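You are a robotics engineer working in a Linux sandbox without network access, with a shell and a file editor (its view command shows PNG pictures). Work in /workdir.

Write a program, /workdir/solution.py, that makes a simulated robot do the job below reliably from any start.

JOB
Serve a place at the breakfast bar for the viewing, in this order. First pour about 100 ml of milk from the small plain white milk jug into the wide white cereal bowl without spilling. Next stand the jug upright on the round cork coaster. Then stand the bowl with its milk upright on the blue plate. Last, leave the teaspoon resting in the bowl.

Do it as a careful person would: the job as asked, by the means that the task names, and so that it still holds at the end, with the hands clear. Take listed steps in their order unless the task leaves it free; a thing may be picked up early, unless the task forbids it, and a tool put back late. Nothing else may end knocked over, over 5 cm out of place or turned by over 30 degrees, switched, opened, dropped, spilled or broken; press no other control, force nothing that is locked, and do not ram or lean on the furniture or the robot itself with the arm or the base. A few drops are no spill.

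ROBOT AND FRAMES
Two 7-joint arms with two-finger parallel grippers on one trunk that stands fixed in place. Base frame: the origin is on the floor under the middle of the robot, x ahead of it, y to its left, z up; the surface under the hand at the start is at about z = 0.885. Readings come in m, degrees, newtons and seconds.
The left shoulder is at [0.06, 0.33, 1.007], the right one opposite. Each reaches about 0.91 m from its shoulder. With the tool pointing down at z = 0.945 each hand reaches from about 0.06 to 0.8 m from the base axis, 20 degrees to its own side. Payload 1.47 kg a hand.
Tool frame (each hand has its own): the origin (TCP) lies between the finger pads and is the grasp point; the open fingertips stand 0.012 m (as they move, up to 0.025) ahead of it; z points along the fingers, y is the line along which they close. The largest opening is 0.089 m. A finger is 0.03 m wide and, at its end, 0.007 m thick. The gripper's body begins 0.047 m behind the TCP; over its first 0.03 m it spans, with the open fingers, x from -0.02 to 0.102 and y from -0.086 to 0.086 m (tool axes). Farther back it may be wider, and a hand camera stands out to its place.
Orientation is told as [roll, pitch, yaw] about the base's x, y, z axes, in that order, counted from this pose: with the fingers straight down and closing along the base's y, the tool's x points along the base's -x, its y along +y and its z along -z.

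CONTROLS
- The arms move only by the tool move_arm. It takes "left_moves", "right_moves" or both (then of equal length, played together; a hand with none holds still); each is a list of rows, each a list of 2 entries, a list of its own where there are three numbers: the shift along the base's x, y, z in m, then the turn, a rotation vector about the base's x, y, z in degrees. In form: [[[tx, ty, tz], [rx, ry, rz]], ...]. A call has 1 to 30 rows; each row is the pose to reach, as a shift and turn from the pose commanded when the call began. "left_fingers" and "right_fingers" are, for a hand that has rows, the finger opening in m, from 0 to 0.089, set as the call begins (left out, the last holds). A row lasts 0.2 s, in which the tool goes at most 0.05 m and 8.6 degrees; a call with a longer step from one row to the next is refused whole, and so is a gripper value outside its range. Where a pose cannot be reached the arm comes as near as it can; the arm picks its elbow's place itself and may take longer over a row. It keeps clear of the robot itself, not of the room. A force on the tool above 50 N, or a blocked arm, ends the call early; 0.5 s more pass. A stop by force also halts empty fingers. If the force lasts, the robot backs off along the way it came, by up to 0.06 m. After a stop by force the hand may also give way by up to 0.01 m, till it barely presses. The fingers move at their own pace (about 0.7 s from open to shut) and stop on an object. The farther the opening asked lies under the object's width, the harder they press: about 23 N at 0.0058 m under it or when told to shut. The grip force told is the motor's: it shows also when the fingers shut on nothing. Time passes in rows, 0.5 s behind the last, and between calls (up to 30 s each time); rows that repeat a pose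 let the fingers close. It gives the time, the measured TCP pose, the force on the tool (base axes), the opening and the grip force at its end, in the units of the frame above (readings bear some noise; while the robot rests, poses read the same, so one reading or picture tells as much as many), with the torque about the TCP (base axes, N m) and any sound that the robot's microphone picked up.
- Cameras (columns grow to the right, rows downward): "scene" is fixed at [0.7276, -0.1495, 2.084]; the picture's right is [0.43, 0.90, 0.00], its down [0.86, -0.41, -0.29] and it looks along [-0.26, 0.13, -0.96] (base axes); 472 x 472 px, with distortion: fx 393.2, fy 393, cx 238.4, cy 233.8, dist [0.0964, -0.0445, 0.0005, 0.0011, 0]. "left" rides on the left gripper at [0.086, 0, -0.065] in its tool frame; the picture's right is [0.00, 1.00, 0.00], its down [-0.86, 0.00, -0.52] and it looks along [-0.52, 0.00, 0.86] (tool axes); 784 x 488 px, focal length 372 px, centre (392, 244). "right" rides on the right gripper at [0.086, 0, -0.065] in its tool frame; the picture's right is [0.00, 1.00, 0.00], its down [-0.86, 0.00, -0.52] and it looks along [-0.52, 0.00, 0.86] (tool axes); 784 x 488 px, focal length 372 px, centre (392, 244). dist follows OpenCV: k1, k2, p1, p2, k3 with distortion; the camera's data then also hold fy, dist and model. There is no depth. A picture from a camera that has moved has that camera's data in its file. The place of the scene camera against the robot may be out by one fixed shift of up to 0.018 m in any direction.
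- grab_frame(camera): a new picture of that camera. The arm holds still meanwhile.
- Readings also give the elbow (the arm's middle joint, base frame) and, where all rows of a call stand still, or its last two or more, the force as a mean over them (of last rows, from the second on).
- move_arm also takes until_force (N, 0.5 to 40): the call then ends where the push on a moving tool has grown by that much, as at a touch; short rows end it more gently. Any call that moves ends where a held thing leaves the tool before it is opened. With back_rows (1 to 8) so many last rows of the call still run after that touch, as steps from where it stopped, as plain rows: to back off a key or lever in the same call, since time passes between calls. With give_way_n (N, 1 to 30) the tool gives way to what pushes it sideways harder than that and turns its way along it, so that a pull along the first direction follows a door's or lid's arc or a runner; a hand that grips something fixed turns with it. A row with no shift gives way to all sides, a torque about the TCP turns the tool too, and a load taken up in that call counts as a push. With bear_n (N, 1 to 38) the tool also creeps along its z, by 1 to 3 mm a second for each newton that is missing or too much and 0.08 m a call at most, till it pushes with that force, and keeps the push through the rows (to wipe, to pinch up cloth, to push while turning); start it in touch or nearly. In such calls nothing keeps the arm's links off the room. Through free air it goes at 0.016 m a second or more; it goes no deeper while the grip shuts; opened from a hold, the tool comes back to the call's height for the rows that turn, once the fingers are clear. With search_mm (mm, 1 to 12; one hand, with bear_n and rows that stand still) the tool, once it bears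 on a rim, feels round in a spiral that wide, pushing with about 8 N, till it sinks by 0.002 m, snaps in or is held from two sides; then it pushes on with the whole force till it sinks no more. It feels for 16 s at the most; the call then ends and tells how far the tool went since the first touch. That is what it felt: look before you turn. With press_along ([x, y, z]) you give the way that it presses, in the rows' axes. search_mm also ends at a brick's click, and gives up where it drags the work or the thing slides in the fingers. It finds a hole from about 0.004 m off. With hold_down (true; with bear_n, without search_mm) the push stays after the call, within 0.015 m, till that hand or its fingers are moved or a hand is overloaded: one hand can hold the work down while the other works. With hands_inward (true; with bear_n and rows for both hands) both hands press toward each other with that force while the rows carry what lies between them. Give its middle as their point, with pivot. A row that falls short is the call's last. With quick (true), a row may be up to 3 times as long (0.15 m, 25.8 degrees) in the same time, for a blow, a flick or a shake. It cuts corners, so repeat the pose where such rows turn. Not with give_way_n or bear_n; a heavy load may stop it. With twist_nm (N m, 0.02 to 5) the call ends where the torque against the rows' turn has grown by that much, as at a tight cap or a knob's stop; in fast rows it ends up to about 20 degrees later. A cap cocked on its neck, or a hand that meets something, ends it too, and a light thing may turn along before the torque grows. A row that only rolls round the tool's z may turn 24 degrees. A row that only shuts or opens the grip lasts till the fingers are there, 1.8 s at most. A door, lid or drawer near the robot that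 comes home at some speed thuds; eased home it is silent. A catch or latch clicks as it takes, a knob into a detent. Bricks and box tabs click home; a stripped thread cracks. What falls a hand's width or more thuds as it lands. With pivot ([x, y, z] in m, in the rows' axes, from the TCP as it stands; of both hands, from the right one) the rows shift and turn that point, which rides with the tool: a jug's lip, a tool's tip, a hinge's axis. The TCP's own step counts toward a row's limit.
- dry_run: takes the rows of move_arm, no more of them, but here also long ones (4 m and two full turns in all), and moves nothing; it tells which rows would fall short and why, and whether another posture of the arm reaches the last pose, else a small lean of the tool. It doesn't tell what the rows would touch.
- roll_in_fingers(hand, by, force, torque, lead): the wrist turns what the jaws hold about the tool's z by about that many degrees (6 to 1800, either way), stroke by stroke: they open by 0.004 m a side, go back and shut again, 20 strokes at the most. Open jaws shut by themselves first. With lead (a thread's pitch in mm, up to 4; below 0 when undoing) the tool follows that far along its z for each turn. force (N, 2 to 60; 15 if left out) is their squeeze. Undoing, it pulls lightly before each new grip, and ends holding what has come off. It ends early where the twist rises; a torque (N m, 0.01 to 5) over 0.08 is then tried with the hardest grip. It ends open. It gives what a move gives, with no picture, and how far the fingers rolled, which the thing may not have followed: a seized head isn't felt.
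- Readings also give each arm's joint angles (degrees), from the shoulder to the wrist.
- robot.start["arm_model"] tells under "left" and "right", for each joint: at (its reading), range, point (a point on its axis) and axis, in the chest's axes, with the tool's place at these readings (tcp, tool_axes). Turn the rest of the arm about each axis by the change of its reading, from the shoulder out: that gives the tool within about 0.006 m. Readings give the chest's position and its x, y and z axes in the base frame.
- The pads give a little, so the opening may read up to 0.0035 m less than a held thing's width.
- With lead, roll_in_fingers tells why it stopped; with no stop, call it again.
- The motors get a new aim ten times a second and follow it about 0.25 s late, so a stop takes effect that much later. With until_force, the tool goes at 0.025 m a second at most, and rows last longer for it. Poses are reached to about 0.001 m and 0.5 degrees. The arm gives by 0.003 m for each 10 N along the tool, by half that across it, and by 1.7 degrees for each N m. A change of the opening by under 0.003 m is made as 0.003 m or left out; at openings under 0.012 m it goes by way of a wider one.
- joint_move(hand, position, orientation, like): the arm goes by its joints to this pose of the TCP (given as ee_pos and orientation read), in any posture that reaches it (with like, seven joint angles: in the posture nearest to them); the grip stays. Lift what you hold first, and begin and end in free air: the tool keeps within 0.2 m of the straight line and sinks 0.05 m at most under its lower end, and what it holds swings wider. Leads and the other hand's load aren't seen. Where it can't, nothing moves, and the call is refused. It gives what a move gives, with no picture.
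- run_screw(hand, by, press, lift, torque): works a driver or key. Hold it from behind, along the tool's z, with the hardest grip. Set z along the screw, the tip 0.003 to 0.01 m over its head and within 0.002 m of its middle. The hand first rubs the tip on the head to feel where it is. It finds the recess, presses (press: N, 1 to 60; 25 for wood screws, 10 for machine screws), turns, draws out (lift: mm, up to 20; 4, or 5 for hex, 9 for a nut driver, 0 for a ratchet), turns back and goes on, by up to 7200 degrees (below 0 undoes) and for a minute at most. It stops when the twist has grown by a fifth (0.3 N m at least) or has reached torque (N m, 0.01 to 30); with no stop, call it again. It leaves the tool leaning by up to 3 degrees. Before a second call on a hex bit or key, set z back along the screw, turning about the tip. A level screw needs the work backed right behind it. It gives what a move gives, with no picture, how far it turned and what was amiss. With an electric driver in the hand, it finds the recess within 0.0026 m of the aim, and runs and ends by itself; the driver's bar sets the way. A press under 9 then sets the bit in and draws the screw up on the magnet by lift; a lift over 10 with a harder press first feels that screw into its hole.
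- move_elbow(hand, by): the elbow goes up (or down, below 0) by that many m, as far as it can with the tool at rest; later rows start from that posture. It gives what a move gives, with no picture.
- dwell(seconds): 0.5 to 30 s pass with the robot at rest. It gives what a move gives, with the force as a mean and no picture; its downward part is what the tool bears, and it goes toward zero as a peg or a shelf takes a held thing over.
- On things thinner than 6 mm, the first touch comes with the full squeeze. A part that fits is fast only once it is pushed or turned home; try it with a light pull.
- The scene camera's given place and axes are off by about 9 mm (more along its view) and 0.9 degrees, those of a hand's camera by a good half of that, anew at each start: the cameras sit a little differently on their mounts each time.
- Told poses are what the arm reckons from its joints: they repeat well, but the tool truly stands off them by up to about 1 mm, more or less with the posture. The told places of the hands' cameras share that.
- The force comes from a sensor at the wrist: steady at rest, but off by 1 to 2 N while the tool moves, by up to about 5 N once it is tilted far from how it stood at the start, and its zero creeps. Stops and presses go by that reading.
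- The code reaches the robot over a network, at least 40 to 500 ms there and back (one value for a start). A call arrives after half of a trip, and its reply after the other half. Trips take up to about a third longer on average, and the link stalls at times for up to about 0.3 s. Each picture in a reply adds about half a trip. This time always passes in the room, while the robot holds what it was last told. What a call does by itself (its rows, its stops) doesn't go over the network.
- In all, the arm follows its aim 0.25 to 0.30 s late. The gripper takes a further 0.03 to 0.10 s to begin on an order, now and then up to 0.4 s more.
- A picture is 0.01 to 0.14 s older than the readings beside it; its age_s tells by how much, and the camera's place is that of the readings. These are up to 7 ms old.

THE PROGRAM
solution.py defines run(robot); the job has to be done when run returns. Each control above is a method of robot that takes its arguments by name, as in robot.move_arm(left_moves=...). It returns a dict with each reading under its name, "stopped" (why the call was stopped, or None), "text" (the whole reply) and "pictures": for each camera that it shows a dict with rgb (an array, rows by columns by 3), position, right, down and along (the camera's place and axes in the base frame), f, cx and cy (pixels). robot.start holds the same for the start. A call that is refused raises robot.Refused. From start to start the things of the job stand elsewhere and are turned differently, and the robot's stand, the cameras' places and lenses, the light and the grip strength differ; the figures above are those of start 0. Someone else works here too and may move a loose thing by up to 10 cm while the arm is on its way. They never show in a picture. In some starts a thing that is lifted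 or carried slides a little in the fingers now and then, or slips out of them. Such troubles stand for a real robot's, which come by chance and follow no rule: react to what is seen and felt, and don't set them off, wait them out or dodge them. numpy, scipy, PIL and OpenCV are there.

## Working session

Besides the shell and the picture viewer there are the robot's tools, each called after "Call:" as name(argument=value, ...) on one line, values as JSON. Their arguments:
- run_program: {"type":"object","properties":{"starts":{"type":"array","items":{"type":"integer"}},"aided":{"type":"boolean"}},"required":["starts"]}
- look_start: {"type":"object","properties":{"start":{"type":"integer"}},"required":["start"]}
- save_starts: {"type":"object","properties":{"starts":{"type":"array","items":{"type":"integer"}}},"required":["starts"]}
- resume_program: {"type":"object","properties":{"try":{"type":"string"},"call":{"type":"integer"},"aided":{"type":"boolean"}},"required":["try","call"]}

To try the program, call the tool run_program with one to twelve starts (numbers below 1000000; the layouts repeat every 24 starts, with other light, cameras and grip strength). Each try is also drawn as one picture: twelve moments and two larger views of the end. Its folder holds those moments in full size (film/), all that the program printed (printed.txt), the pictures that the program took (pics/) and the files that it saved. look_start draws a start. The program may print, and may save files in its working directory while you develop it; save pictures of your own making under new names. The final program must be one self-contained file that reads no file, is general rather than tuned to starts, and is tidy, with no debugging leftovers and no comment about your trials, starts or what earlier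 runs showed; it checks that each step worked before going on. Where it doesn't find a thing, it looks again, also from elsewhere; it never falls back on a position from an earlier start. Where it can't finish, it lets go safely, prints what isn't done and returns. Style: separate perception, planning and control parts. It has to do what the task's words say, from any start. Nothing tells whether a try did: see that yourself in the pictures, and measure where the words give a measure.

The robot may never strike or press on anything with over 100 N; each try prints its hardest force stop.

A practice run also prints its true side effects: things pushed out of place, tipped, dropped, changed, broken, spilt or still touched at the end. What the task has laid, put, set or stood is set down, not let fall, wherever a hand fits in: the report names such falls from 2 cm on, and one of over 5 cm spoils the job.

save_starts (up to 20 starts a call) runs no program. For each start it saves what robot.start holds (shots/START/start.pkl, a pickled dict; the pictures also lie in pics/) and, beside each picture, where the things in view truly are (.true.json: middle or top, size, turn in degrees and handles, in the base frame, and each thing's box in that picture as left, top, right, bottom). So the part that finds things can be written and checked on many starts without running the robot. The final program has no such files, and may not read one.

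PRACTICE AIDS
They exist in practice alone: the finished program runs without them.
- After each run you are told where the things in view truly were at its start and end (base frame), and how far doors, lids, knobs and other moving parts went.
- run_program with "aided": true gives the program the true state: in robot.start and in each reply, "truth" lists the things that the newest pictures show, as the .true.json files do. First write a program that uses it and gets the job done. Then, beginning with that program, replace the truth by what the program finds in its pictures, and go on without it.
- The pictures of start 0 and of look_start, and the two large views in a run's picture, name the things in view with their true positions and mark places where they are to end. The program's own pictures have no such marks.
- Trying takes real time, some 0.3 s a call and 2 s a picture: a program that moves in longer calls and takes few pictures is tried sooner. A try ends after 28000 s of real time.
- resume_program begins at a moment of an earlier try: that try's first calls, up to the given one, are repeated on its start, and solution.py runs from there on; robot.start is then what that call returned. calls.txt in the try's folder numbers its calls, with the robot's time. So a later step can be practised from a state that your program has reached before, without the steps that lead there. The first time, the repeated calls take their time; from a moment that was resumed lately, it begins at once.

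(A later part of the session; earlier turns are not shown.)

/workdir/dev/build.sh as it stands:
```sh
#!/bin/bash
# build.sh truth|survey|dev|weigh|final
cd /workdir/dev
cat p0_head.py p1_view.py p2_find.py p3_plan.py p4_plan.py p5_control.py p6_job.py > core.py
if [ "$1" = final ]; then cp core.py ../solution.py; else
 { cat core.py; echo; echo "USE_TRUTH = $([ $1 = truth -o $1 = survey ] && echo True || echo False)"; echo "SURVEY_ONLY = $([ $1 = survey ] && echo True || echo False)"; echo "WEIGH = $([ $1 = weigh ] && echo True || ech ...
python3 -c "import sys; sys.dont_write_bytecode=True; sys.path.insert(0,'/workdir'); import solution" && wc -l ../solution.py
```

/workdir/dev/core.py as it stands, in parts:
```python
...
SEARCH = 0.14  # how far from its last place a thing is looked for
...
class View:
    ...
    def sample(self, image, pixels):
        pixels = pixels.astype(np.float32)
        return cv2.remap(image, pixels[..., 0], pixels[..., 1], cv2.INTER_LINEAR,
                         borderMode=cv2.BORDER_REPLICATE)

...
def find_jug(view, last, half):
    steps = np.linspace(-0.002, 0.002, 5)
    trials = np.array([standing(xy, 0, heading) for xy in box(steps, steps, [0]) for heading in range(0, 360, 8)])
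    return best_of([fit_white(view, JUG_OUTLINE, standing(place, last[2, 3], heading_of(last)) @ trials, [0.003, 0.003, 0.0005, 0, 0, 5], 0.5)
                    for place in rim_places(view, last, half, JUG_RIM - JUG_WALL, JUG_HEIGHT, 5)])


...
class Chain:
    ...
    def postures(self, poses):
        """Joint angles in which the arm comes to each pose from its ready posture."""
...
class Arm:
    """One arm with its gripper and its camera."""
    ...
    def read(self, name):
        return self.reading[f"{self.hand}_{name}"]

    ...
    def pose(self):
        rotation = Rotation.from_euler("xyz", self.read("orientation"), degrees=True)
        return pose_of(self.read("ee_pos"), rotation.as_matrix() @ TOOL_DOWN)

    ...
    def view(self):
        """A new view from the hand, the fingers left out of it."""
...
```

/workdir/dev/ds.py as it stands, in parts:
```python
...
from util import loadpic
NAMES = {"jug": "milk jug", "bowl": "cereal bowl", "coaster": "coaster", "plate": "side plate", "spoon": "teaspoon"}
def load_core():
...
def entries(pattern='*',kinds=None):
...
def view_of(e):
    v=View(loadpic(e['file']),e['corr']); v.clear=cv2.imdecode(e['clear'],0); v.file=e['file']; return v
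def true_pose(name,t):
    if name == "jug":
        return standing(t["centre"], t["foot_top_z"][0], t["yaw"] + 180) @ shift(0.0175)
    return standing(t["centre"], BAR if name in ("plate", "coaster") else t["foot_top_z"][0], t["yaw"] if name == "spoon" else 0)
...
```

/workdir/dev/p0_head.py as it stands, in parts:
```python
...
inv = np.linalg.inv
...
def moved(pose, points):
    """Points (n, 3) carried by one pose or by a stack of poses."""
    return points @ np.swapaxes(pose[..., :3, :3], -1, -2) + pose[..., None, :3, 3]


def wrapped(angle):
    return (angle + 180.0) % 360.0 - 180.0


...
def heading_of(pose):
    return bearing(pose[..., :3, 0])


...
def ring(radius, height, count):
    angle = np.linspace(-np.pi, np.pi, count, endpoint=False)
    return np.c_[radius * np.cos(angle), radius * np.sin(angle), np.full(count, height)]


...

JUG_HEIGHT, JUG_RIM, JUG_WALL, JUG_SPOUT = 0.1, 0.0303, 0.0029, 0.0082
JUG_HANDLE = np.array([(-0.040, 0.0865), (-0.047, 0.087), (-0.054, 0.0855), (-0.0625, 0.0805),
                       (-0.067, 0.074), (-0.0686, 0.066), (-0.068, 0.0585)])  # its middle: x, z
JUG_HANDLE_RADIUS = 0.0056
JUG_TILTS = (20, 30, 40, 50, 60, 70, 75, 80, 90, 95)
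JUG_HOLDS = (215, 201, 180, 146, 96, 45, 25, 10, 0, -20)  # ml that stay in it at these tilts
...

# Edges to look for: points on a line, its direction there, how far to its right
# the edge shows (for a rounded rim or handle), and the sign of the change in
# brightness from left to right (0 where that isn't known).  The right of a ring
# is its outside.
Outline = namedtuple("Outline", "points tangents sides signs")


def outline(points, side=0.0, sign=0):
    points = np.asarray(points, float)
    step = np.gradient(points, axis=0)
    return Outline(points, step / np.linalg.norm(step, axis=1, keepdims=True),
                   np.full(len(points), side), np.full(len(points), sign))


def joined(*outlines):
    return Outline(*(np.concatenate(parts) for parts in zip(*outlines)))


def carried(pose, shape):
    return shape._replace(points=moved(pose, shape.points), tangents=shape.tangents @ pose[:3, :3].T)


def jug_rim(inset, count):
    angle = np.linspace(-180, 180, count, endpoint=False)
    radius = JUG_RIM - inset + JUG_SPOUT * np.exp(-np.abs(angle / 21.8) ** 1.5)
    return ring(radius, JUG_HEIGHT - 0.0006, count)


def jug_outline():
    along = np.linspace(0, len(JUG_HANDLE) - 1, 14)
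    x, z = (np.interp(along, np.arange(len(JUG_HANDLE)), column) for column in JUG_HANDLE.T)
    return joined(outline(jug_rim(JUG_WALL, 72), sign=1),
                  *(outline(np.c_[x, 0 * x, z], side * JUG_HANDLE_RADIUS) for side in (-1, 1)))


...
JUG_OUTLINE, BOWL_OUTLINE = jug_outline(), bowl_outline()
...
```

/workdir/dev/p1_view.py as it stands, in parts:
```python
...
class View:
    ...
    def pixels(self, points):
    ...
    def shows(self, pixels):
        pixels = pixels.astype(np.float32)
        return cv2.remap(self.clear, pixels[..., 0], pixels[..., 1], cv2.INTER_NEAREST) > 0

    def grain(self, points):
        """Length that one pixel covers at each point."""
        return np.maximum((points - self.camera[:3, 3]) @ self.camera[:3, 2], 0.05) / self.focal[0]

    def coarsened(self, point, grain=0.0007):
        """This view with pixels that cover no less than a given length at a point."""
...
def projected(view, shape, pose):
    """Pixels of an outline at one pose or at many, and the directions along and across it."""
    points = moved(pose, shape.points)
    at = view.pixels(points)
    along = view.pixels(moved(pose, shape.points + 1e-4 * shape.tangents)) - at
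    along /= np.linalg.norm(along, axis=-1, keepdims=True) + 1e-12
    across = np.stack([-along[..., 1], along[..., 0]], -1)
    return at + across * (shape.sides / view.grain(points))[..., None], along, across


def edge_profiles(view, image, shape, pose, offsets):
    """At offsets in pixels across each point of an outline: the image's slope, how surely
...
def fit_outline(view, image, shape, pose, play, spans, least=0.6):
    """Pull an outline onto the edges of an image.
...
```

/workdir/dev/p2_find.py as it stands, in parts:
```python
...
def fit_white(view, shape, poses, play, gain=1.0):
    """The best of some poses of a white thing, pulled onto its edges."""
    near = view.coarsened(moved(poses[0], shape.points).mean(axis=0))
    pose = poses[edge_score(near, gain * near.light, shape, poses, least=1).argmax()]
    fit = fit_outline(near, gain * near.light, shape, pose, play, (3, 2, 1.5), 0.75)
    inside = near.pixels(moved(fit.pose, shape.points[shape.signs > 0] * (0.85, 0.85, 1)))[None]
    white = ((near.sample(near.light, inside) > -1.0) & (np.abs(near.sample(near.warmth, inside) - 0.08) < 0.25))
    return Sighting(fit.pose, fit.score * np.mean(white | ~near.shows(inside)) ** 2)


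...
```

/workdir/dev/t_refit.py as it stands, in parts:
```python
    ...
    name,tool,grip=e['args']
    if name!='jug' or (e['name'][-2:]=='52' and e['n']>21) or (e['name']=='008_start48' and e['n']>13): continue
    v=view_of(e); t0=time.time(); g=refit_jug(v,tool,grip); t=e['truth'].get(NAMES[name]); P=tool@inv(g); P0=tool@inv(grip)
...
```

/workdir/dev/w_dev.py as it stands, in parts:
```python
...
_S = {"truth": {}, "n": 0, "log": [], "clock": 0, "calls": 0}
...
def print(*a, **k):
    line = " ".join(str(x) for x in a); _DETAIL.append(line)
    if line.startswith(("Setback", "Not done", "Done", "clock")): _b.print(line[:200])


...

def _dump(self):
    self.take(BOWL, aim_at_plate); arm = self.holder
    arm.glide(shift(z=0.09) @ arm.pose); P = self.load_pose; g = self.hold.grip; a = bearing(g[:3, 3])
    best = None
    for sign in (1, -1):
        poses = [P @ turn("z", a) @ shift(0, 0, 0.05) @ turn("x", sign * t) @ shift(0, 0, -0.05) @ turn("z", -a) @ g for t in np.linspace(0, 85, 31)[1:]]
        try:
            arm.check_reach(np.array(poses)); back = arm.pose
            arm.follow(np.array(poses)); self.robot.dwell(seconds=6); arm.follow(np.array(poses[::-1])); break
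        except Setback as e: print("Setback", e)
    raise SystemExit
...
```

```bash
cd /workdir/dev; python3 - <<'E'
s=open('p0_head.py').read()
s=s.replace('''# Edges to look for: points on a line, its direction there, how far to its right
# the edge shows (for a rounded rim or handle), and the sign of the change in
# brightness from left to right (0 where that isn't known).  The right of a ring
# is its outside.
Outline = namedtuple("Outline", "points tangents sides signs")


def outline(points, side=0.0, sign=0):
    points = np.asarray(points, float)
    step = np.gradient(points, axis=0)
    return Outline(points, step / np.linalg.norm(step, axis=1, keepdims=True),
                   np.full(len(points), side), np.full(len(points), sign))
''','''# Edges to look for: points on a line, its direction there, how far to its right
# the edge shows (for a rounded rim or handle), by which vector a flattened handle
# is broader than that, and the sign of the change in brightness from left to
# right (0 where that isn't known).  The right of a ring is its outside.
Outline = namedtuple("Outline", "points tangents sides breadths signs")


def outline(points, side=0.0, sign=0, breadth=(0.0, 0.0, 0.0)):
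    step, count = np.gradient(points, axis=0), len(points)
    return Outline(points, step / np.linalg.norm(step, axis=1, keepdims=True),
                   np.full(count, side), np.tile(breadth, (count, 1)), np.full(count, sign))
''')
s=s.replace('''    return shape._replace(points=moved(pose, shape.points), tangents=shape.tangents @ pose[:3, :3].T)
''','''    return shape._replace(points=moved(pose, shape.points), tangents=shape.tangents @ pose[:3, :3].T,
                          breadths=shape.breadths @ pose[:3, :3].T)
''')
open('p0_head.py','w').write(s)
s=open('p1_view.py').read()
s=s.replace('''    return at + across * (shape.sides / view.grain(points))[..., None], along, across
''','''    broader = np.abs(((view.pixels(moved(pose, shape.points + shape.breadths)) - at) * across).sum(axis=-1))
    aside = shape.sides / view.grain(points) + np.sign(shape.sides) * broader
    return at + across * aside[..., None], along, across
''')
open('p1_view.py','w').write(s)
E
cat > t_model2.py <<'E'
from ds import *
V=[];seen={}
for e in entries('0*',['jug','close']):
    t=e['truth'].get('milk jug')
    if not t or t.get('tilt',0)>1 or e['name']=='008_start48': continue
    if e['kind']=='close' and e['args'][0]!='jug': continue
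    if int(e['name'][:3])<19: continue
    key=(e['name'],e['kind']); seen[key]=seen.get(key,0)+1
    if seen[key]>9: continue
    v=view_of(e); T=true_pose('jug',t)
    d=T[:3,3]+(0,0,.07)-v.camera[:3,3]; el=np.degrees(np.arcsin(-d[2]/np.linalg.norm(d)))
    if np.linalg.norm(d)>0.33 or v.shows(v.pixels(moved(T,JUG_OUTLINE.points))[None]).mean()<.5: continue
    V.append([v.coarsened(T[:3,3]+(0,0,.1),0.0006),T,T,el])
side=[x for x in V if x[3]<55]; top=[x for x in V if x[3]>=55]
print(len(side),len(top)); V=side[:40]+top[::max(1,len(top)//25)]
H0=np.array([(-0.040,0.0865),(-0.047,0.088),(-0.054,0.087),(-0.0625,0.082),(-0.068,0.075),(-0.0706,0.066),(-0.070,0.0585),(-0.067,0.050),(-0.061,0.042)])
def jug(p):
    rin,h,amp,wid,ex,dz,hr,br,side=p[:9]
    ang=np.linspace(-180,180,72,endpoint=False); b=np.exp(-np.abs(ang/wid)**ex)
    rim=ring(rin+amp*b,h+dz*b,72)
    H=H0+np.reshape(p[9:],(-1,2))
    along=np.linspace(0,len(H)-1,18); x,z=(np.interp(along,np.arange(len(H)),c) for c in H.T)
    return joined(outline(rim,side,1),*(outline(np.c_[x,0*x,z],s*hr,0,(0,br,0)) for s in(-1,1)))
p=np.array([.0274,.0994,.0082,21.8,1.5,0,.004,.0016,0]+[0]*18); sc=np.array([.0005,.0007,.0007,3,.3,.001,.0004,.0005,.0005]+[.001]*18)
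def val(p):
    S=jug(p); tot=0
    for v,T,P,_ in V:
        sl,su,se=edge_profiles(v,v.light*.5,S,P,np.zeros(1)); tot+=(np.sqrt(np.maximum(sl,0))*np.maximum(su,0)*se).mean()
    return tot/len(V)
for it in range(6):
    S=jug(p); ss=[]
    for x in V:
        f=fit_outline(x[0],x[0].light*.5,S,x[2],[.003,.003,.0005,0,0,5],(4,3,2) if it==0 else (3,2)); x[2]=f.pose; ss.append(f.score)
    E=np.array([np.r_[(inv(x[1])@x[2])[:3,3]*1000,wrapped(heading_of(x[2])-heading_of(x[1]))] for x in V]); ss=np.array(ss); sd=np.array([x[3]<55 for x in V])
    best=val(p); print(it,round(best,4),np.percentile(ss[sd],[0,10,50]).round(2),np.percentile(ss[~sd],[0,10,50]).round(2),'err',np.median(E,0).round(1),np.std(E,0).round(1),flush=True)
    for i in range(len(p)):
        for d in (1,-1,.4,-.4):
            q=p.copy(); q[i]+=d*sc[i]; x=val(q)
            if x>best: best,p=x,q
print(p[:9].round(4)); print((H0+p[9:].reshape(-1,2)).round(4).tolist())
S=jug(p)
for m in (sd,~sd):
    A=[edge_profiles(x[0],x[0].light*.5,S,x[2],np.array([-.6,.6])) for x,k in zip(V,m) if k]
    su=np.array([a[1].max(-1) for a in A]); se=np.array([a[2].all(-1) for a in A]); r=(su*se).sum(0)/np.maximum(se.sum(0),1)
    print(r[:72:3].round(1)); print(r[72:90].round(1)); print(r[90:].round(1))
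E
time python3 t_model2.py
```

```text
55 74
0 0.1815 [0.69 0.81 0.91] [0.66 0.72 0.82] err [-0.1  0.   0.4 -0.2] [1.3 0.9 0.6 0.8]
1 0.1916 [0.7  0.8  0.92] [0.7  0.75 0.83] err [-0.   0.   0.6 -0.1] [1.2 0.9 1.  0.6]
2 0.1932 [0.71 0.8  0.92] [0.71 0.75 0.84] err [-0.  -0.1  0.8 -0.2] [1.2 0.9 1.2 0.6]
3 0.1942 [0.7  0.81 0.92] [0.71 0.76 0.84] err [-0.  -0.2  1.1 -0.2] [1.2 0.9 1.3 0.6]
4 0.1946 [0.71 0.81 0.92] [0.71 0.76 0.83] err [-0.  -0.2  1.3 -0.2] [1.2 1.  1.5 0.6]
5 0.1951 [0.71 0.81 0.92] [0.71 0.76 0.83] err [-0.  -0.2  1.5 -0.2] [1.2 1.  1.5 0.6]
[ 0.0276  0.0994  0.0074 20.6     1.86    0.      0.0042  0.0018  0.    ]
[[-0.0406, 0.0865], [-0.0432, 0.0872], [-0.0518, 0.0866], [-0.0619, 0.082], [-0.0676, 0.075], [-0.0706, 0.0648], [-0.07, 0.0577], [-0.0664, 0.0496], [-0.0606, 0.0416]]
[1.  1.  1.  1.  1.  1.  1.  1.  1.  1.  0.9 1.  1.  0.9 1.  1.  1.  1.  1.  1.  1.  1.  1.  1. ]
[0.7 0.7 0.6 0.6 0.6 0.6 0.8 0.8 0.9 0.7 0.8 0.7 0.7 0.8 0.9 0.9 1.  1. ]
[0.7 0.7 0.7 0.6 0.6 0.7 0.7 0.7 0.7 0.8 0.9 0.8 0.8 0.8 0.9 1.  1.  0.9]
[0.9 1.  1.  1.  1.  1.  1.  1.  1.  1.  0.9 0.9 0.9 1.  1.  1.  1.  1.  1.  1.  1.  1.  0.9 0.9]
[0.8 0.8 0.8 0.8 0.8 0.8 0.7 0.5 0.2 0.3 0.3 0.3 0.4 0.4 0.4 0.5 0.4 0.2]
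[0.8 0.8 0.8 0.8 0.7 0.5 0.6 0.5 0.6 0.6 0.4 0.5 0.6 0.6 0.4 0.5 0.4 0.3]
real	0m28.713s
user	0m28.131s
sys	0m0.579s
```

```bash
cd /workdir/dev; python3 - <<'E'
s=open('p0_head.py').read()
a=s.index("JUG_HANDLE = np.array"); b=s.index("JUG_TILTS")
s=s[:a]+'''JUG_HANDLE = np.array([(-0.040, 0.0868), (-0.046, 0.0875), (-0.054, 0.0862), (-0.062, 0.082),
                       (-0.0676, 0.075), (-0.0706, 0.0655), (-0.070, 0.0577)])  # its middle: x, z
JUG_HANDLE_RADIUS, JUG_HANDLE_BREADTH = 0.0041, (0, 0.0017, 0)
'''+s[b:]
s=s.replace('''                  *(outline(np.c_[x, 0 * x, z], side * JUG_HANDLE_RADIUS) for side in (-1, 1)))''','''                  *(outline(np.c_[x, 0 * x, z], side * JUG_HANDLE_RADIUS, breadth=JUG_HANDLE_BREADTH)
                    for side in (-1, 1)))''')
s=s.replace("JUG_HEIGHT, JUG_RIM, JUG_WALL, JUG_SPOUT = 0.1, 0.0303, 0.0029, 0.0082","JUG_HEIGHT, JUG_RIM, JUG_WALL, JUG_SPOUT = 0.1, 0.0303, 0.0028, 0.0078")
s=s.replace("np.abs(angle / 21.8) ** 1.5","np.abs(angle / 21) ** 1.7")
open('p0_head.py','w').write(s)
E
cat > t_w.py <<'E'
from ds import *
n={}
for e in entries('02[67]_*',['jug']):
    if e['args'][1]>0.5 or 'milk jug' not in e['truth']: continue
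    n[e['name']]=n.get(e['name'],0)+1
    if n[e['name']]>3: continue
    v=view_of(e); T=true_pose('jug',e['truth']['milk jug'])
    f=fit_outline(v.coarsened(T[:3,3]+(0,0,.1)),v.coarsened(T[:3,3]+(0,0,.1)).light*.5,JUG_OUTLINE,T,[.003,.003,.0005,0,0,5],(3,2,1.5),.75)
    ins=v.pixels(moved(f.pose,JUG_OUTLINE.points[:72]*(.85,.85,1)))[None]
    out=v.pixels(moved(f.pose,JUG_OUTLINE.points[:72]*(1.05,1.05,1)))[None]
    r=find_jug(v,T,SEARCH)
    print(e['name'],e['n'],round(f.score,2),round(r.score,2),np.percentile(v.sample(v.light,ins),[5,25,50]).round(2),np.percentile(v.sample(v.warmth,ins),[5,50,95]).round(2),np.percentile(v.sample(v.light,out),[5,25,50]).round(2),np.percentile(v.sample(v.warmth,out),[5,50,95]).round(2))
E
python3 t_w.py
```

```text
026_start0 5 0.92 0.57 [-1.29 -0.88 -0.4 ] [0.04 0.06 0.13] [-0.02  0.    0.01] [0.02 0.03 0.04]
026_start0 6 0.91 0.61 [-1.26 -0.9  -0.44] [0.02 0.04 0.17] [-0.03 -0.    0.02] [0.01 0.01 0.02]
026_start0 21 0.88 0.51 [-1.28 -0.97 -0.47] [0.03 0.04 0.15] [-0.04 -0.    0.01] [0.02 0.02 0.03]
026_start1 5 0.88 0.76 [-1.02 -0.74 -0.36] [0.02 0.05 0.11] [-0.1  -0.07 -0.  ] [0.02 0.03 0.04]
026_start1 6 0.89 0.84 [-0.92 -0.53 -0.38] [0.02 0.05 0.11] [-0.12 -0.09  0.02] [0.01 0.02 0.04]
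026_start1 17 0.89 0.45 [-2.   -1.2  -0.46] [0.03 0.05 0.16] [-0.18 -0.12 -0.07] [0.02 0.03 0.03]
026_start2 5 0.92 0.92 [-0.86 -0.63 -0.32] [0.02 0.05 0.14] [-0.01  0.02  0.05] [0.01 0.02 0.03]
026_start2 6 0.92 0.87 [-0.89 -0.65 -0.35] [0.02 0.05 0.16] [-0.    0.03  0.04] [0.01 0.02 0.03]
026_start2 20 0.94 0.47 [-1.59 -1.18 -0.56] [0.04 0.06 0.29] [-0.09 -0.06 -0.04] [0.02 0.02 0.03]
027_start0 5 0.91 0.55 [-1.25 -0.89 -0.4 ] [0.04 0.06 0.13] [-0.03 -0.    0.01] [0.02 0.03 0.04]
027_start0 6 0.88 0.85 [-0.56 -0.52 -0.47] [0.05 0.09 0.11] [-0.16 -0.1  -0.04] [0.02 0.03 0.04]
027_start0 7 0.91 0.57 [-1.27 -0.91 -0.41] [0.04 0.06 0.13] [-0.04 -0.01  0.01] [0.02 0.03 0.04]
027_start2 5 0.94 0.94 [-0.85 -0.66 -0.33] [0.02 0.05 0.14] [-0.02  0.01  0.04] [0.01 0.02 0.03]
027_start2 6 0.93 0.91 [-0.92 -0.69 -0.36] [0.02 0.05 0.16] [-0.02  0.02  0.04] [0.01 0.02 0.03]
027_start2 17 0.95 0.49 [-1.54 -1.07 -0.55] [0.04 0.06 0.24] [-0.1  -0.07 -0.05] [0.02 0.02 0.03]
027_start3 5 0.92 0.6 [-1.27 -0.8  -0.43] [0.04 0.07 0.22] [-0.03 -0.01  0.01] [0.02 0.03 0.04]
027_start3 6 0.69 0.69 [-0.51 -0.47 -0.44] [0.06 0.07 0.11] [-0.14 -0.06 -0.04] [0.01 0.02 0.03]
027_start3 7 0.92 0.6 [-1.33 -0.83 -0.44] [0.04 0.06 0.22] [-0.03 -0.    0.01] [0.02 0.03 0.04]
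027_start4 5 0.74 0.74 [-0.4  -0.23 -0.21] [0.06 0.1  0.14] [0.01 0.03 0.04] [0.   0.02 0.04]
027_start4 6 0.79 0.79 [-0.42 -0.34 -0.31] [0.04 0.07 0.12] [-0.01  0.    0.01] [0.01 0.03 0.03]
027_start4 10 0.92 0.5 [-1.36 -1.03 -0.45] [0.06 0.07 0.27] [-0.03 -0.01  0.01] [0.01 0.03 0.03]
027_start5 5 0.93 0.67 [-1.26 -0.73 -0.5 ] [0.06 0.07 0.26] [-0.08 -0.03 -0.01] [0.02 0.03 0.04]
027_start5 6 0.91 0.83 [-0.97 -0.58 -0.52] [0.06 0.08 0.2 ] [-0.1  -0.07 -0.03] [0.02 0.03 0.05]
027_start6 5 0.71 0.73 [-0.52 -0.45 -0.38] [0.05 0.06 0.11] [-0.04 -0.    0.02] [0.02 0.02 0.04]
027_start6 6 0.72 0.7 [-0.48 -0.43 -0.41] [0.04 0.05 0.09] [0.01 0.02 0.03] [0.   0.01 0.02]
027_start6 10 0.87 0.82 [-0.94 -0.56 -0.42] [0.02 0.06 0.12] [-0.12 -0.03  0.02] [0.02 0.03 0.04]
```

```bash
cd /workdir/dev; python3 - <<'E'
s=open('p2_find.py').read()
s=s.replace("fit.score * np.mean(white | ~near.shows(inside)) ** 2)","fit.score * min(np.mean(white | ~near.shows(inside)) / 0.6, 1) ** 2)")
open('p2_find.py','w').write(s)
import pickle
for r in ('027_start0','027_start3','027_start4'):
    L=pickle.load(open(f'/workdir/runs/{r}/log.pkl','rb')); pickle.dump([e for e in L if e.get('n',0)<=14],open(f'/workdir/runs/{r}/log.pkl','wb'))
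E
time python3 t_find.py jug '02*' ; time python3 t_find.py bowl '02[3-7]*'
```

```text
survey 195 ok 30 time 0.6 err med [1.7 1.4 1.1] max [5.7 6.9 3.4] score pct [0.7  0.73 0.8  0.87]
  lowest ok: 026_start2:1 vis1.00 s0.70 [-1.4 -0.3 -0.8]; 027_start2:1 vis1.00 s0.73 [-1.5  0.1 -0.4]; 020_start64:1 vis1.00 s0.74 [ 3.4 -1.5  3.4]; 020_start60:3 vis1.00 s0.75 [ 5.5  0.  -0.5]; 027_start6:1 vis1.00 s0.79 [ 2.5 -3.3  0.2]
  missed: 020_start61:32 vis1.00 s0.46 [-1417.8 29294.2    -8.6]; 020_start61:33 vis1.00 s0.36 [-1769.  29786.3  -103.2]; 020_start61:34 vis1.00 s0.16 [-1183.7 29641.6   -30. ]; 020_start61:35 vis1.00 s0.30 [-1765.4 29570.9   139.1]; 020_start61:36 vis1.00 s0.55 [-1306.2 29958.3    54.1]; 020_start61:32 vis1.00 s0.46 [-1417.8 29294.2    -8.6]; 020_start61:33 vis1.00 s0.36 [-1769.  29786.3  -103.2]; 020_start61:34 vis1.00 s0.16 [-1183.7 29641.6   -30. ]; 020_start61:35 vis1.00 s0.30 [-1765.4 29570.9   139.1]; 020_start61:37 vis1.00 s0.29 [-1186.7 29701.9   -47.8]; 020_start61:38 vis1.00 s0.29 [-1759.5 29261.8    72.1]; 020_start61:39 vis1.00 s0.34 [-1347.1 28961.5    64.8]; 020_start61:40 vis1.00 s0.34 [-1775.5 29458.    138.2]; 020_start61:41 vis1.00 s0.56 [-1306.4 29958.5    50.9]; 020_start61:32 vis1.00 s0.46 [-1417.8 29294.2    -8.6]; 020_start61:33 vis1.00 s0.36 [-1769.  29786.3  -103.2]; 020_start61:34 vis1.00 s0.16 [-1183.7 29641.6   -30. ]; 020_start61:35 vis1.00 s0.30 [-1765.4 29570.9   139.1]; 020_start61:37 vis1.00 s0.29 [-1186.7 29701.9   -47.8]; 020_start61:38 vis1.00 s0.29 [-1759.5 29261.8    72.1]; 020_start61:39 vis1.00 s0.34 [-1347.1 28961.5    64.8]; 020_start61:40 vis1.00 s0.34 [-1775.5 29458.    138.2]; 020_start61:42 vis1.00 s0.38 [-1415.3 29279.6    65.3]; 020_start61:43 vis1.00 s0.43 [-1768.  29317.   -128.1]; 020_start61:45 vis1.00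 s0.41 [-1766.1 29514.8   121.8]; 020_start61:46 vis1.00 s0.54 [-1306.2 29958.3    55.2]; 020_start61:49 vis1.00 s0.40 [-1303.6 29758.    -46.5]; 020_start61:50 vis1.00 s0.34 [-1768.6 29787.2    -1.5]; 020_start61:52 vis1.00 s0.33 [-1765.8 29570.4   135. ]; 020_start61:53 vis1.00 s0.55 [-1306.3 29958.4    54. ]; 020_start61:49 vis1.00 s0.40 [-1303.6 29758.    -46.5]; 020_start61:50 vis1.00 s0.34 [-1768.6 29787.2    -1.5]; 020_start61:52 vis1.00 s0.33 [-1765.8 29570.4   135. ]; 020_start61:54 vis1.00 s0.29 [-1185.6 29690.4  -129.3]; 020_start61:55 vis1.00 s0.33 [-1766.7 29258.6  -121.8]; 020_start61:56 vis1.00 s0.37 [-1347.3 28960.2    63.3]; 020_start61:57 vis1.00 s0.34 [-1775.2 29457.5   143.5]; 020_start61:58 vis1.00 s0.55 [-1306.3 29958.4    54.7]; 020_start61:49 vis1.00 s0.40 [-1303.6 29758.    -46.5]; 020_start61:50 vis1.00 s0.34 [-1768.6 29787.2    -1.5]; 020_start61:52 vis1.00 s0.33 [-1765.8 29570.4   135. ]; 020_start61:54 vis1.00 s0.29 [-1185.6 29690.4  -129.3]; 020_start61:55 vis1.00 s0.33 [-1766.7 29258.6  -121.8]; 020_start61:56 vis1.00 s0.37 [-1347.3 28960.2    63.3]; 020_start61:57 vis1.00 s0.34 [-1775.2 29457.5   143.5]; 020_start61:59 vis1.00 s0.37 [-1414.5 29279.6   143.7]; 020_start61:60 vis1.00 s0.49 [-1767.9 29317.5  -143.7]; 020_start61:62 vis1.00 s0.42 [-1767.6 29515.4   128.9]; 020_start61:63 vis1.00 s0.57 [-1306.2 29958.4    52.8]; 020_start64:16 vis1.00 s0.40 [  7.7 326.  -18.1]; 020_start64:18 vis1.00 s0.31 [ 115.4  223.9 -127.5]; 020_start64:20 vis1.00 s0.38 [  8.1 326.5 -17.8]; 020_start64:16 vis1.00 s0.40 [  7.7 326.  -18.1]; 020_start64:18 vis1.00 s0.31 [ 115.4  223.9 -127.5]; 020_start64:21 vis1.00 s0.35 [ 120.5  255.9 -146.9]; 020_start64:23 vis1.00 s0.33 [-254.6 -255.4  -54.7]; 020_start64:25 vis1.00 s0.38 [  8.3 326.4 -18.2]; 020_start64:16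 vis1.00 s0.40 [  7.7 326.  -18.1]; 020_start64:18 vis1.00 s0.31 [ 115.4  223.9 -127.5]; 020_start64:21 vis1.00 s0.35 [ 120.5  255.9 -146.9]; 020_start64:23 vis1.00 s0.33 [-254.6 -255.4  -54.7]; 020_start64:26 vis1.00 s0.29 [ 119.6  280.1 -147.9]; 020_start64:28 vis1.00 s0.22 [128.9 216.2 143.1]; 020_start64:30 vis1.00 s0.42 [  8.1 328.3 -17.3]; 020_start64:33 vis1.00 s0.45 [ 18.9 320.2 -32.9]; 020_start64:35 vis1.00 s0.45 [   4.9  301.9 -150.1]; 020_start64:37 vis1.00 s0.35 [  8.2 329.8 -16.9]; 020_start64:33 vis1.00 s0.45 [ 18.9 320.2 -32.9]; 020_start64:35 vis1.00 s0.45 [   4.9  301.9 -150.1]; 020_start64:38 vis1.00 s0.34 [ 120.8  256.4 -146.6]; 020_start64:40 vis1.00 s0.23 [ -14.   183.6 -138.4]; 020_start64:42 vis1.00 s0.41 [  8.2 328.2 -17.5]; 020_start64:33 vis1.00 s0.45 [ 18.9 320.2 -32.9]; 020_start64:35 vis1.00 s0.45 [   4.9  301.9 -150.1]; 020_start64:38 vis1.00 s0.34 [ 120.8  256.4 -146.6]; 020_start64:40 vis1.00 s0.23 [ -14.   183.6 -138.4]; 020_start64:43 vis1.00 s0.28 [ 119.3  269.5 -153.2]; 020_start64:45 vis1.00 s0.32 [ 114.3  212.7 -128.6]; 020_start64:47 vis1.00 s0.42 [  8.3 327.8 -18. ]; 020_start64:50 vis1.00 s0.40 [  8.  325.4 -18.5]; 020_start64:52 vis1.00 s0.32 [ 116.   224.3 -121.1]; 020_start64:54 vis1.00 s0.45 [  8.1 328.4 -17.5]; 020_start64:50 vis1.00 s0.40 [  8.  325.4 -18.5]; 020_start64:52 vis1.00 s0.32 [ 116.   224.3 -121.1]; 020_start64:55 vis1.00 s0.37 [ 120.7  256.3 -144. ]; 020_start64:57 vis1.00 s0.23 [-102.5  -15.7 -177.4]; 020_start64:59 vis1.00 s0.44 [  8.  328.  -16.9]; 020_start64:50 vis1.00 s0.40 [  8.  325.4 -18.5]; 020_start64:52 vis1.00 s0.32 [ 116.   224.3 -121.1]; 020_start64:55 vis1.00 s0.37 [ 120.7  256.3 -144. ]; 020_start64:57 vis1.00 s0.23 [-102.5  -15.7 -177.4]; 020_start64:60 vis1.00 s0.28 [ 119.4  280.1 -146.4]; 020_start64:62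 vis1.00 s0.30 [ 115.5  212.7 -125.7]; 020_start64:64 vis1.00 s0.38 [  8.  329.1 -17. ]
  top false: 020_start61:63 0.57 [0.64 0.55]; 020_start61:41 0.56 [0.64 0.55]; 020_start61:58 0.55 [0.64 0.55]; 020_start61:36 0.55 [0.64 0.55]; 020_start61:53 0.55 [0.64 0.55]; 026_start1:1 0.55 [0.61 0.39]
  per run best true/false: 0.86/0.41 0.89/0.57 0.90/0.37 0.88/0.31 0.81/0.45 0.89/0.48 0.90/0.41 0.91/0.55 0.89/0.47 0.90/0.40 0.87/0.48 0.88/0.46 0.90/0.46 0.93/0.45 0.80/0.35
close 91 ok 81 time 0.38 err med [0.6 0.7 0.5] max [2.4 3.  1.8] score pct [0.67 0.73 0.84 0.88]
  lowest ok: 027_start3:12 vis1.00 s0.67 [0.1 1.1 0.5]; 027_start6:5 vis1.00 s0.69 [ 0.1 -2.  -0. ]; 027_start3:6 vis1.00 s0.70 [-0.3  0.5  0.4]; 027_start3:14 vis1.00 s0.70 [-0.   1.2  0.1]; 020_start60:5 vis1.00 s0.73 [-0.1  1.1  1.2]
  missed: 020_start61:31 vis1.00 s0.49 [-1453.9 29180.6   -43.6]; 020_start61:48 vis1.00 s0.47 [-1454.  29180.6   -44.2]; 020_start64:14 vis1.00 s0.09 [ 26.7 -21.2 171.1]; 020_start64:15 vis1.00 s0.26 [ -81.2   81.7 -138.6]; 020_start64:31 vis1.00 s0.10 [ 28.2 -21.  171.6]; 020_start64:32 vis1.00 s0.11 [-132.   -23.2  -26.2]; 020_start64:48 vis1.00 s0.12 [ 27.1 -19.3 170.7]; 020_start64:49 vis1.00 s0.32 [ -81.    81.9 -138.7]
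  top false: 027_start2:6 0.70 [0.65 0.22]; 026_start2:6 0.67 [0.65 0.22]; 026_start2:5 0.62 [0.66 0.22]; 027_start2:5 0.60 [0.66 0.22]; 020_start62:10 0.51 [0.7  0.22]; 020_start61:31 0.49 [ 0.49 -0.23]
survey 36 ok 23 time 0.29 err med [1.3 1.1 0. ] max [5.  3.8 0. ] score pct [0.23 0.47 0.67 0.77]
  lowest ok: 027_start6:1 vis0.19 s0.23 [ 1.2 -2.   0. ]; 026_start1:1 vis0.37 s0.46 [ 2.3 -0.8  0. ]; 026_start2:4 vis0.51 s0.53 [-2.9  1.3  0. ]; 027_start2:4 vis0.51 s0.54 [-3.7  1.1  0. ]; 027_start0:4 vis0.66 s0.66 [-2.5  2.   0. ]
  missed: 
  top false: 027_start4:2 0.40 [0.6  0.16]; 026_start0:1 0.39 [ 0.54 -0.31]; 027_start0:1 0.35 [ 0.54 -0.31]; 026_start1:3 0.29 [0.71 0.32]; 026_start2:3 0.24 [ 0.42 -0.01]; 027_start6:2 0.24 [ 0.41 -0.21]
  per run best true/false: 0.76/0.39 0.92/0.29 0.93/0.24 0.77/0.35 0.92/0.16 0.93/0.13 0.92/0.40 0.94/0.15 0.90/0.24
close 47 ok 47 time 0.09 err med [1. 1. 0.] max [3.3 3.4 0. ] score pct [0.61 0.69 0.72 0.76]
  lowest ok: 026_start1:28 vis0.51 s0.61 [0.6 0.  0. ]; 026_start0:32 vis0.53 s0.66 [-0.1 -0.3  0. ]; 026_start2:11 vis1.00 s0.68 [ 0.6 -1.4  0. ]; 027_start6:39 vis0.54 s0.69 [1.4 0.3 0. ]; 026_start1:19 vis0.93 s0.69 [-0.5 -2.2  0. ]
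  missed: 
  top false: 027_start6:29 0.43 [0.46 0.15]; 026_start0:27 0.41 [0.39 0.09]; 027_start2:25 0.40 [0.35 0.09]; 026_start2:21 0.23 [ 0.58 -0.43]; 026_start1:28 0.23 [0.4 0.2]; 026_start1:19 0.22 [ 0.49 -0.27]
real	1m51.028s
user	3m23.542s
sys	0m7.982s

real	0m15.739s
user	0m28.285s
sys	0m1.914s
```

```bash
cd /workdir/dev; rm -f ../runs/020_start61/log.pkl ../runs/020_start64/log.pkl; grep -v "pic[1-4] " ../runs/027_start5/detail.txt | cut -c1-220 | head -50; grep -E "DRY|PLAN|Setb|STOP|way" ../runs/027_start6/detail.txt ../runs/027_start2/detail.txt | cut -c12-240; cat t_plan.py
```

```text
   map 113 382
[10] t=21 PLAN jug left pitch 24 skew 90 goal (0.4912,-0.2077,0.978) h-135
   [15] pic5 jug:  (0.7641,-0.0478,0.885) h-57 s0.66 d2 err [-0.5 -0.1  0.3] -0
   [17] pic6 jug:  (0.7647,-0.0474,0.886) h-57 s0.82 d1 err [0.2 0.3 1. ] -0
   [21] pic7 close jug 0.89 d0.3 true-exp [ 0.1 -0.3 -1. ] 0 tilt 0
   [23] pic8 close jug 0.73 d0.9 true-exp [ 0.1 -0.3 -1. ] 0 tilt 0
   [24] shut gap 0.0172 force 28.5 F [0.8, -0.8, -0.2] z 0.9510
   [25] way 0.61/0.44 foot mm [20 23 48 48 48 48 48 48 48 37 60 91]
   [28] GAP ('jug', 0.0156) -> 0.0148
   [29] pic9 in hand s0.88 turn [-15.   4.   0.] tilt 15 true 12
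   pic9 held jug tilt 12/15 off [ 12. -14. -17.] gap 0.0148
   [29] pic9 bowl:  (0.4307,-0.2674,0.886) h0 s0.84 d1 err [ 0.7 -0.4  0.8] 0
   pic9 MILK None [0.027  0.1076]
   [29] way 0.23/0.22 foot mm [88 88 89 89 89 90 90 90 91 92 92 94]
   DRY left hand would fall short: row 1 (row 1: joint 5, 7 at its end (1 is at the shoulder); short by 0.005 m and 3.0 degrees; another posture of the arm reaches the last pose)
Setback: the left arm can't reach [ 0.53 -0.16  1.06]
[34] t=78 PLAN jug left pitch 9 skew 89 goal (0.5167,-0.2674,0.979) h180
   [34] way 0.26/0.18 foot mm [ 95  95  95  95  95  95  95  95  95  95  95 103]
   DRY left hand would fall short: row 1, 2, 3, 4, 5, 6, 7, 8, 9, 10, 11, 12, 13, 14, 15, 16 (row 1: joint 5, 7 at its end (1 is at the shoulder); short by 0.017 m and 3.0 degrees; another posture of the arm reaches the 
Setback: the left arm can't reach [0.44 0.   1.05]
[36] t=81 PLAN jug left pitch 9 skew 89 goal (0.4737,-0.1929,0.979) h-120
   [36] way 0.32/0.33 foot mm [ 95  95  95  95  95  95  95  95  95  95  95 103]
   [39] pic10 in hand s0.83 turn [2. 4. 1.] tilt 4 true 5
   pic10 held jug tilt 5/4 off [-1. -2. -6.] gap 0.0148
   [39] pic10 bowl:  (0.4279,-0.2668,0.886) h0 s0.86 d3 err [-2.1  0.2  0.8] 0
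   pic10 MILK None [0.0115 0.0466]
   [39] way 0.30/0.29 foot mm [99 90 90 91 91 92 92 92 93 93 94 94]
   [49] TIP to rest 125 weighed 4
   [49] way 0.29/0.28 foot mm [ 94  94  94  94  94  94  94  94  94  94  94 103]
   [52] pic11 in hand s0.89 turn [-1.  2.  1.] tilt 2 true 1
   pic11 held jug tilt 1/2 off [ 0. -2. -1.] gap 0.0144
   [52] pic11 bowl:  (0.4281,-0.2668,0.886) h0 s0.83 d0 err [-1.9  0.2  0.9] 0
   pic11 MILK None [0.014  0.3111]
   [52] way 0.29/0.28 foot mm [101  92  92  92  93  93  93  93  93  94  94  94]
   [61] GAP ('jug', 0.014) -> 0.0133
   [62] TIP to rest 35 weighed 102
   [62] way 0.30/0.29 foot mm [ 94  94  94  94  94  94  94  94  94  94  97 104]
   [65] pic12 in hand s0.89 turn [-10.   6.  -2.] tilt 12 true 10
   pic12 held jug tilt 10/12 off [  8.  -9. -12.] gap 0.0133
   [65] pic12 bowl:  (0.4275,-0.2668,0.886) h0 s0.77 d1 err [-2.5  0.2  0.8] 0
   pic12 MILK None [0.03   0.3886]
Setback: no way to handle the jug
Setback: no way to handle the jug
Setback: no way to handle the jug
Setback: no way to handle the jug
Setback: no way to handle the jug
Setback: no way to handle the jug
Setback: no place to put the jug down
Setback: no place to put the jug down
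Setback: no place to put the jug down
_start6/detail.txt:[10] t=20 PLAN jug left pitch 33 skew 140 stop (0.7500,0.0400,0.885) h150
_start6/detail.txt:   [23] way 0.18/0.16 foot mm [21 20 20 20 20 20 20 20 20 20 20 20]
_start6/detail.txt:[32] t=76 PLAN jug right pitch 24 skew -90 goal (0.4776,-0.2887,0.978) h150
_start6/detail.txt:[38] t=89 PLAN jug right pitch 18 skew -90 goal (0.3201,-0.2680,0.978) h15
_start6/detail.txt:   [54] way 0.46/0.48 foot mm [20 20 23 23 23 48 48 23 48 48 54 95]
_start6/detail.txt:   DRY right hand would fall short: row 16 (row 16: joint 5, 6 at its end (1 is at the shoulder); short by 0.036 m and 5.0 degrees; another posture of the arm reaches the last pose)
_start6/detail.txt:Setback: the right arm can't reach [ 0.35 -0.05  1.04]
_start6/detail.txt:[56] t=114 PLAN jug right pitch 18 skew -90 goal (0.3172,-0.2457,0.978) h0
_start6/detail.txt:   [56] way 0.40/0.42 foot mm [21 21 23 23 23 23 23 23 23 23 54 95]
_start6/detail.txt:   DRY right hand would fall short: row 14, 15, 16 (row 14: joint 6 at its end (1 is at the shoulder); short by 0.019 m and 5.0 degrees; another posture of the arm reaches the last pose)
_start6/detail.txt:Setback: the right arm can't reach [ 0.4  -0.05  1.04]
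_start6/detail.txt:[58] t=118 PLAN jug right pitch 18 skew -90 goal (0.4776,-0.2887,0.978) h150
_start6/detail.txt:   [58] way 0.85/0.68 foot mm [21 21 21 21 21 21 21 21 21 21 48 95]
_start6/detail.txt:   [63] way 0.25/0.25 foot mm [89 88 89 90 90 91 91 92 92 93 94 94]
_start6/detail.txt:   [73] way 0.27/0.27 foot mm [94 94 94 94 94 94 94 94 94 94 95 98]
_start6/detail.txt:   [76] way 0.26/0.26 foot mm [96 94 94 94 94 94 94 94 94 94 94 94]
_start6/detail.txt:   [86] way 0.26/0.25 foot mm [94 94 94 94 94 94 94 94 94 94 94 96]
_start6/detail.txt:[89] t=191 PLAN jug right pitch 15 skew -89 goal (0.8798,-0.0423,0.891) h75
_start6/detail.txt:   [89] way 0.66/0.55 foot mm [94 94 94 95 95 95 95 96 96 96 97 98]
_start6/detail.txt:   [93] way 0.31/0.26 foot mm [100  58  27  27  27  27  27  27  26  26  26  26]
_start6/detail.txt:[112] t=235 PLAN bowl right pitch 70 skew -45 goal (0.5018,0.1130,0.898) h15
_start6/detail.txt:   [125] way 0.40/0.35 foot mm [21 21 21 23 48 48 48 48 48 48 48 33]
_start6/detail.txt:[136] t=274 PLAN spoon left pitch 90 skew 180 goal (0.5299,0.0949,0.943) h150
_start6/detail.txt:   [153] way 0.56/0.50 foot mm [ 21  21  21  21  21  21  21  23  48 101 101 131]
_start6/detail.txt:   DRY left hand would fall short: row 15, 16 (row 15: joint 7 at its end (1 is at the shoulder); short by 0.02 m and 135.0 degrees; another posture of the arm reaches the last pose)
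_start6/detail.txt:Setback: the left arm can't reach [0.54 0.09 1.04]
_start6/detail.txt:[155] t=308 PLAN spoon left pitch 90 skew 117 goal (0.5348,0.1130,0.943) h180
_start6/detail.txt:   [155] way 0.55/0.48 foot mm [ 20  20  20  20  20  20  20  23  48 101 101 131]
_start6/detail.txt:   STOPPED stopped in row 18 (left hand): the held thing left the tool; the commanded pose is now the measured one
_start6/detail.txt:Setback: stopped in row 18 (left hand): the held thing left the tool; the commanded pose is now the measured one
_start6/detail.txt:[162] t=322 PLAN spoon left pitch 90 skew 180 goal (0.5348,0.1130,0.943) h180
_start6/detail.txt:[167] t=330 PLAN spoon left pitch 90 skew 180 goal (0.5348,0.1130,0.943) h180
_start6/detail.txt:   [184] way 0.46/0.43 foot mm [ 20  20  20  20  20  20  20  31  63 101 101 131]
_start2/detail.txt:[10] t=20 PLAN jug right pitch 18 skew 90 goal (0.4791,-0.2505,0.978) h0
_start2/detail.txt:   [24] way 0.67/0.57 foot mm [20 20 20 22 23 23 23 20 20 20 63 95]
_start2/detail.txt:   [28] way 0.25/0.25 foot mm [90 87 88 88 89 89 90 90 91 92 92 93]
_start2/detail.txt:   [38] way 0.28/0.28 foot mm [ 94  94  94  94  93  93  93  93  93  93  93 100]
_start2/detail.txt:   [41] way 0.28/0.28 foot mm [100  92  92  92  92  92  92  92  92  92  92  92]
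_start2/detail.txt:   [51] way 0.32/0.31 foot mm [ 92  92  92  92  92  93  93  93  93  93  95 105]
_start2/detail.txt:   [54] way 0.32/0.31 foot mm [104  92  92  92  92  92  92  92  92  92  92  92]
_start2/detail.txt:   [64] way 0.34/0.34 foot mm [ 91  91  91  91  91  91  91  91  91  91  94 106]
_start2/detail.txt:   DRY right hand would fall short: row 16 (row 16: the arm is stretched; short by 0.018 m and 0.0 degrees; no clear posture reaches the last pose from here; it does with the tool turned by [2.0, -2.0, -15.0] d
_start2/detail.txt:Setback: the right arm can't reach [ 0.58 -0.55  1.05]
_start2/detail.txt:[66] t=153 PLAN jug right pitch 7 skew 94 goal (0.4863,-0.2311,0.977) h-15
_start2/detail.txt:   [66] way 0.32/0.30 foot mm [ 91  91  91  91  91  91  91  91  91  91  98 106]
_start2/detail.txt:[69] t=161 PLAN jug right pitch 7 skew 94 goal (0.9166,-0.1931,0.891) h-45
_start2/detail.txt:   [69] way 0.18/0.20 foot mm [107 107 107 107 107 107 107 106 106 106 106 106]
_start2/detail.txt:   [72] way 0.38/0.34 foot mm [103  55  25  25  25  25  26  26  26  26  26  26]
_start2/detail.txt:[93] t=198 PLAN bowl right pitch 70 skew -60 goal (0.3966,0.0641,0.898) h45
_start2/detail.txt:[96] t=206 PLAN bowl right pitch 70 skew -45 goal (0.3966,0.0641,0.898) h30
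_start2/detail.txt:   [110] way 0.37/0.32 foot mm [20 20 23 48 48 48 48 48 48 48 48 33]
_start2/detail.txt:[120] t=247 PLAN spoon left pitch 90 skew 180 goal (0.4246,0.0394,0.943) h135
_start2/detail.txt:   [137] way 0.45/0.32 foot mm [ 20  23  48  56  48  61  92 101 101 101 106 131]
_start2/detail.txt:   STOPPED stopped in row 7 (left hand): the held thing left the tool; the commanded pose is now the measured one
_start2/detail.txt:Setback: stopped in row 7 (left hand): the held thing left the tool; the commanded pose is now the measured one
_start2/detail.txt:[144] t=291 PLAN spoon left pitch 90 skew 180 goal (0.4246,0.0394,0.943) h135
_start2/detail.txt:[149] t=297 PLAN spoon left pitch 90 skew 180 goal (0.4246,0.0394,0.943) h135
_start2/detail.txt:   [166] way 0.42/0.29 foot mm [ 20  31  48  48  50  82 101 101 101 101 107 131]
from ds import *
from t_hand import truth
Kind=namedtuple('Kind','name grips')
K={'jug':Kind('jug',jug_grips()),'bowl':Kind('bowl',bowl_grips()),'spoon':Kind('spoon',spoon_grips())}
def true_layout(s,rng=None):
    T=truth(s); j=T['milk jug']
    P={'jug':standing(j['centre'],BAR,j['yaw']+180)@shift(.0175),'bowl':standing(T['cereal bowl']['centre'],BAR),'coaster':standing(T['coaster']['centre'],BAR),'plate':standing(T['side plate']['centre'],BAR),'spoon':standing(T['teaspoon']['centre'],BAR,T['teaspoon']['yaw'])}
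    F=standing(T['side plate']['centre'],0,T['side plate']['yaw']+90)
    cl=[(*moved(F,np.array([[.31+x,.34+y,0]]))[0,:2],.028,BAR+min(.14,.06+1.5*min(.12-abs(x),.18-abs(y)))) for x in np.linspace(-.11,.11,6) for y in np.linspace(-.17,.17,9)]
    return Layout(P,np.array(cl),box(np.arange(.2,1,.02),np.arange(-.6,.8,.02),[0])[:,:2])
def desc(p,pl):
    if p is None: return 'NONE'
    g=p.hold.grip; z=g[:3,2]
    return f"{p.hold.hand[0]}(p{-np.degrees(np.arcsin(z[2])):.0f},{bearing(z):.0f})"+(f"stop({p.stopover[0,3]:.2f},{p.stopover[1,3]:.2f},{heading_of(p.stopover):.0f})" if p.stopover is not None else f"g{p.goal}")
def chain_of(pl,L,name,aimf,held=None,at=None,ways=None):
    o=''
    for _ in range(4):
        aim=aimf(L); p=pl.handling(K[name],L,aim,held); o+=desc(p,pl)
        if p is None: return o,None,None
        a=at if held else shift(z=LIFT)@L.poses[name]
        b=shift(z=LIFT)@p.stopover if p.stopover is not None else aim.goals[p.goal,1] if aim.target is None else viewing(aim.goals[p.goal,0]@p.hold.grip,aim.target)@inv(p.hold.grip)
        w=np.array(pl.low_way(name,L,p.hold,a@p.hold.grip,b@p.hold.grip)); F=(w@inv(p.hold.grip))[:,:3,3]; st=pl.strain(p.hold.hand,w).max()
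        d=np.linalg.norm(np.diff(F,axis=0),axis=1); o+=f"[{d.sum():.2f} high{d[F[1:,2]>BAR+.06].sum():.2f} s{st:.1f}] "; ways.append(F)
        if p.stopover is None:
            if not aim.afterwards: L.poses[name]=aim.goals[p.goal,0]
            return o,p.hold,b
        L.poses[name]=p.stopover; held=None
    return o+'LOOP',None,None
if __name__=='__main__':
  ims=[]
  for s in map(int,sys.argv[2:]):
    d=pickle.load(open(f'../shots/{s}/start.pkl','rb')); pl=Planner({h:Chain(d,h) for h in('left','right')}); L=true_layout(s); t0=time.time(); W=[]
    im=np.full((260,330,3),255,np.uint8); px=lambda p:(int(190-p[1]*250),int(280-p[0]*250))
    for x,y,r,t in L.all_posts(None): cv2.circle(im,px((x,y)),int(r*250),(120,120,120),1)
    cv2.putText(im,str(s),(2,14),0,.5,(0,0,0),1)
    a,h,at=chain_of(pl,L,'jug',aim_to_pour,ways=W); b=chain_of(pl,L,'jug',aim_at_coaster,h,at,W)[0]; c=chain_of(pl,L,'bowl',aim_at_plate,ways=W)[0]; e=chain_of(pl,L,'spoon',aim_into_bowl,ways=W)[0]
    for F in W:
        for p,q in zip(F,F[1:]): z=q[2]-BAR; cv2.line(im,px(p),px(q),(0,160,0) if z<.035 else (0,170,255) if z<.06 else (0,0,255),2)
    ims.append(im)
    print(s,'POUR',a,'|CO',b,'|BOWL',c,'|SP',e,f'{time.time()-t0:.0f}s',flush=True)
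  sheet(ims,sys.argv[1],4,1.0)
```

```bash
cd /workdir/dev; python3 - <<'E'
s=open('w_dev.py').read()
s=s.replace('''def _dump(self):''','''_follow = Arm.follow
def _fo(self, poses, until_force=None):
    a = self.read("joint angles"); p0 = self.pose
    try: return _follow(self, poses, until_force)
    finally: _S["log"].append(dict(kind="move", hand=self.hand, call=_S["calls"], a=a, b=self.read("joint angles"), p0=p0, poses=poses, p1=self.pose))
Arm.follow = _fo
_swing = Arm.swing
def _sw(self, goal):
    a = self.read("joint angles"); like = np.degrees(self.chain.postures(goal[None])[0][0])
    try: return _swing(self, goal)
    finally: _S["log"].append(dict(kind="swing", hand=self.hand, call=_S["calls"], a=a, b=self.read("joint angles"), like=like, p1=self.pose))
Arm.swing = _sw


def _dump(self):''')
open('w_dev.py','w').write(s)
E
./build.sh dev; python3 -c "
import pickle,numpy as np
d=pickle.load(open('../shots/0/start.pkl','rb')); m=d['arm_model']['left']
for k in m: print(k,np.round(m[k],3).tolist())"
```

```text
1824 ../solution.py
at [33.81, -2.78, 5.38, 76.95, 0.28, 105.83, -140.81]
range [[-175.0, 175.0], [-116.0, 118.0], [-175.0, 175.0], [-3.0, 181.0], [-175.0, 175.0], [-95.0, 178.0], [-175.0, 175.0]]
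point [[0.06, 0.33, 0.0], [0.06, 0.33, 0.0], [0.048, 0.338, 0.293], [0.089, 0.305, 0.295], [0.327, 0.109, 0.463], [0.327, 0.109, 0.463], [0.386, 0.061, 0.366]]
axis [[0.0, 0.0, -1.0], [0.556, 0.831, 0.0], [0.04, -0.027, -0.999], [0.632, 0.775, 0.004], [-0.745, 0.609, -0.273], [0.633, 0.774, -0.0], [0.0, 0.0, 1.0]]Traceback (most recent call last):
  File "<string>", line 4, in <module>
    for k in m: print(k,np.round(m[k],3).tolist())
                        ~~~~~~~~^^^^^^^^
    return _wrapfunc(a, 'round', decimals=decimals, out=out)
    return _wrapit(obj, method, *args, **kwds)
    result = getattr(arr, method)(*args, **kwds)
numpy._core._exceptions._UFuncOutputCastingError: Cannot cast ufunc 'multiply' output from dtype('float64') to dtype('bool') with casting rule 'same_kind'
```

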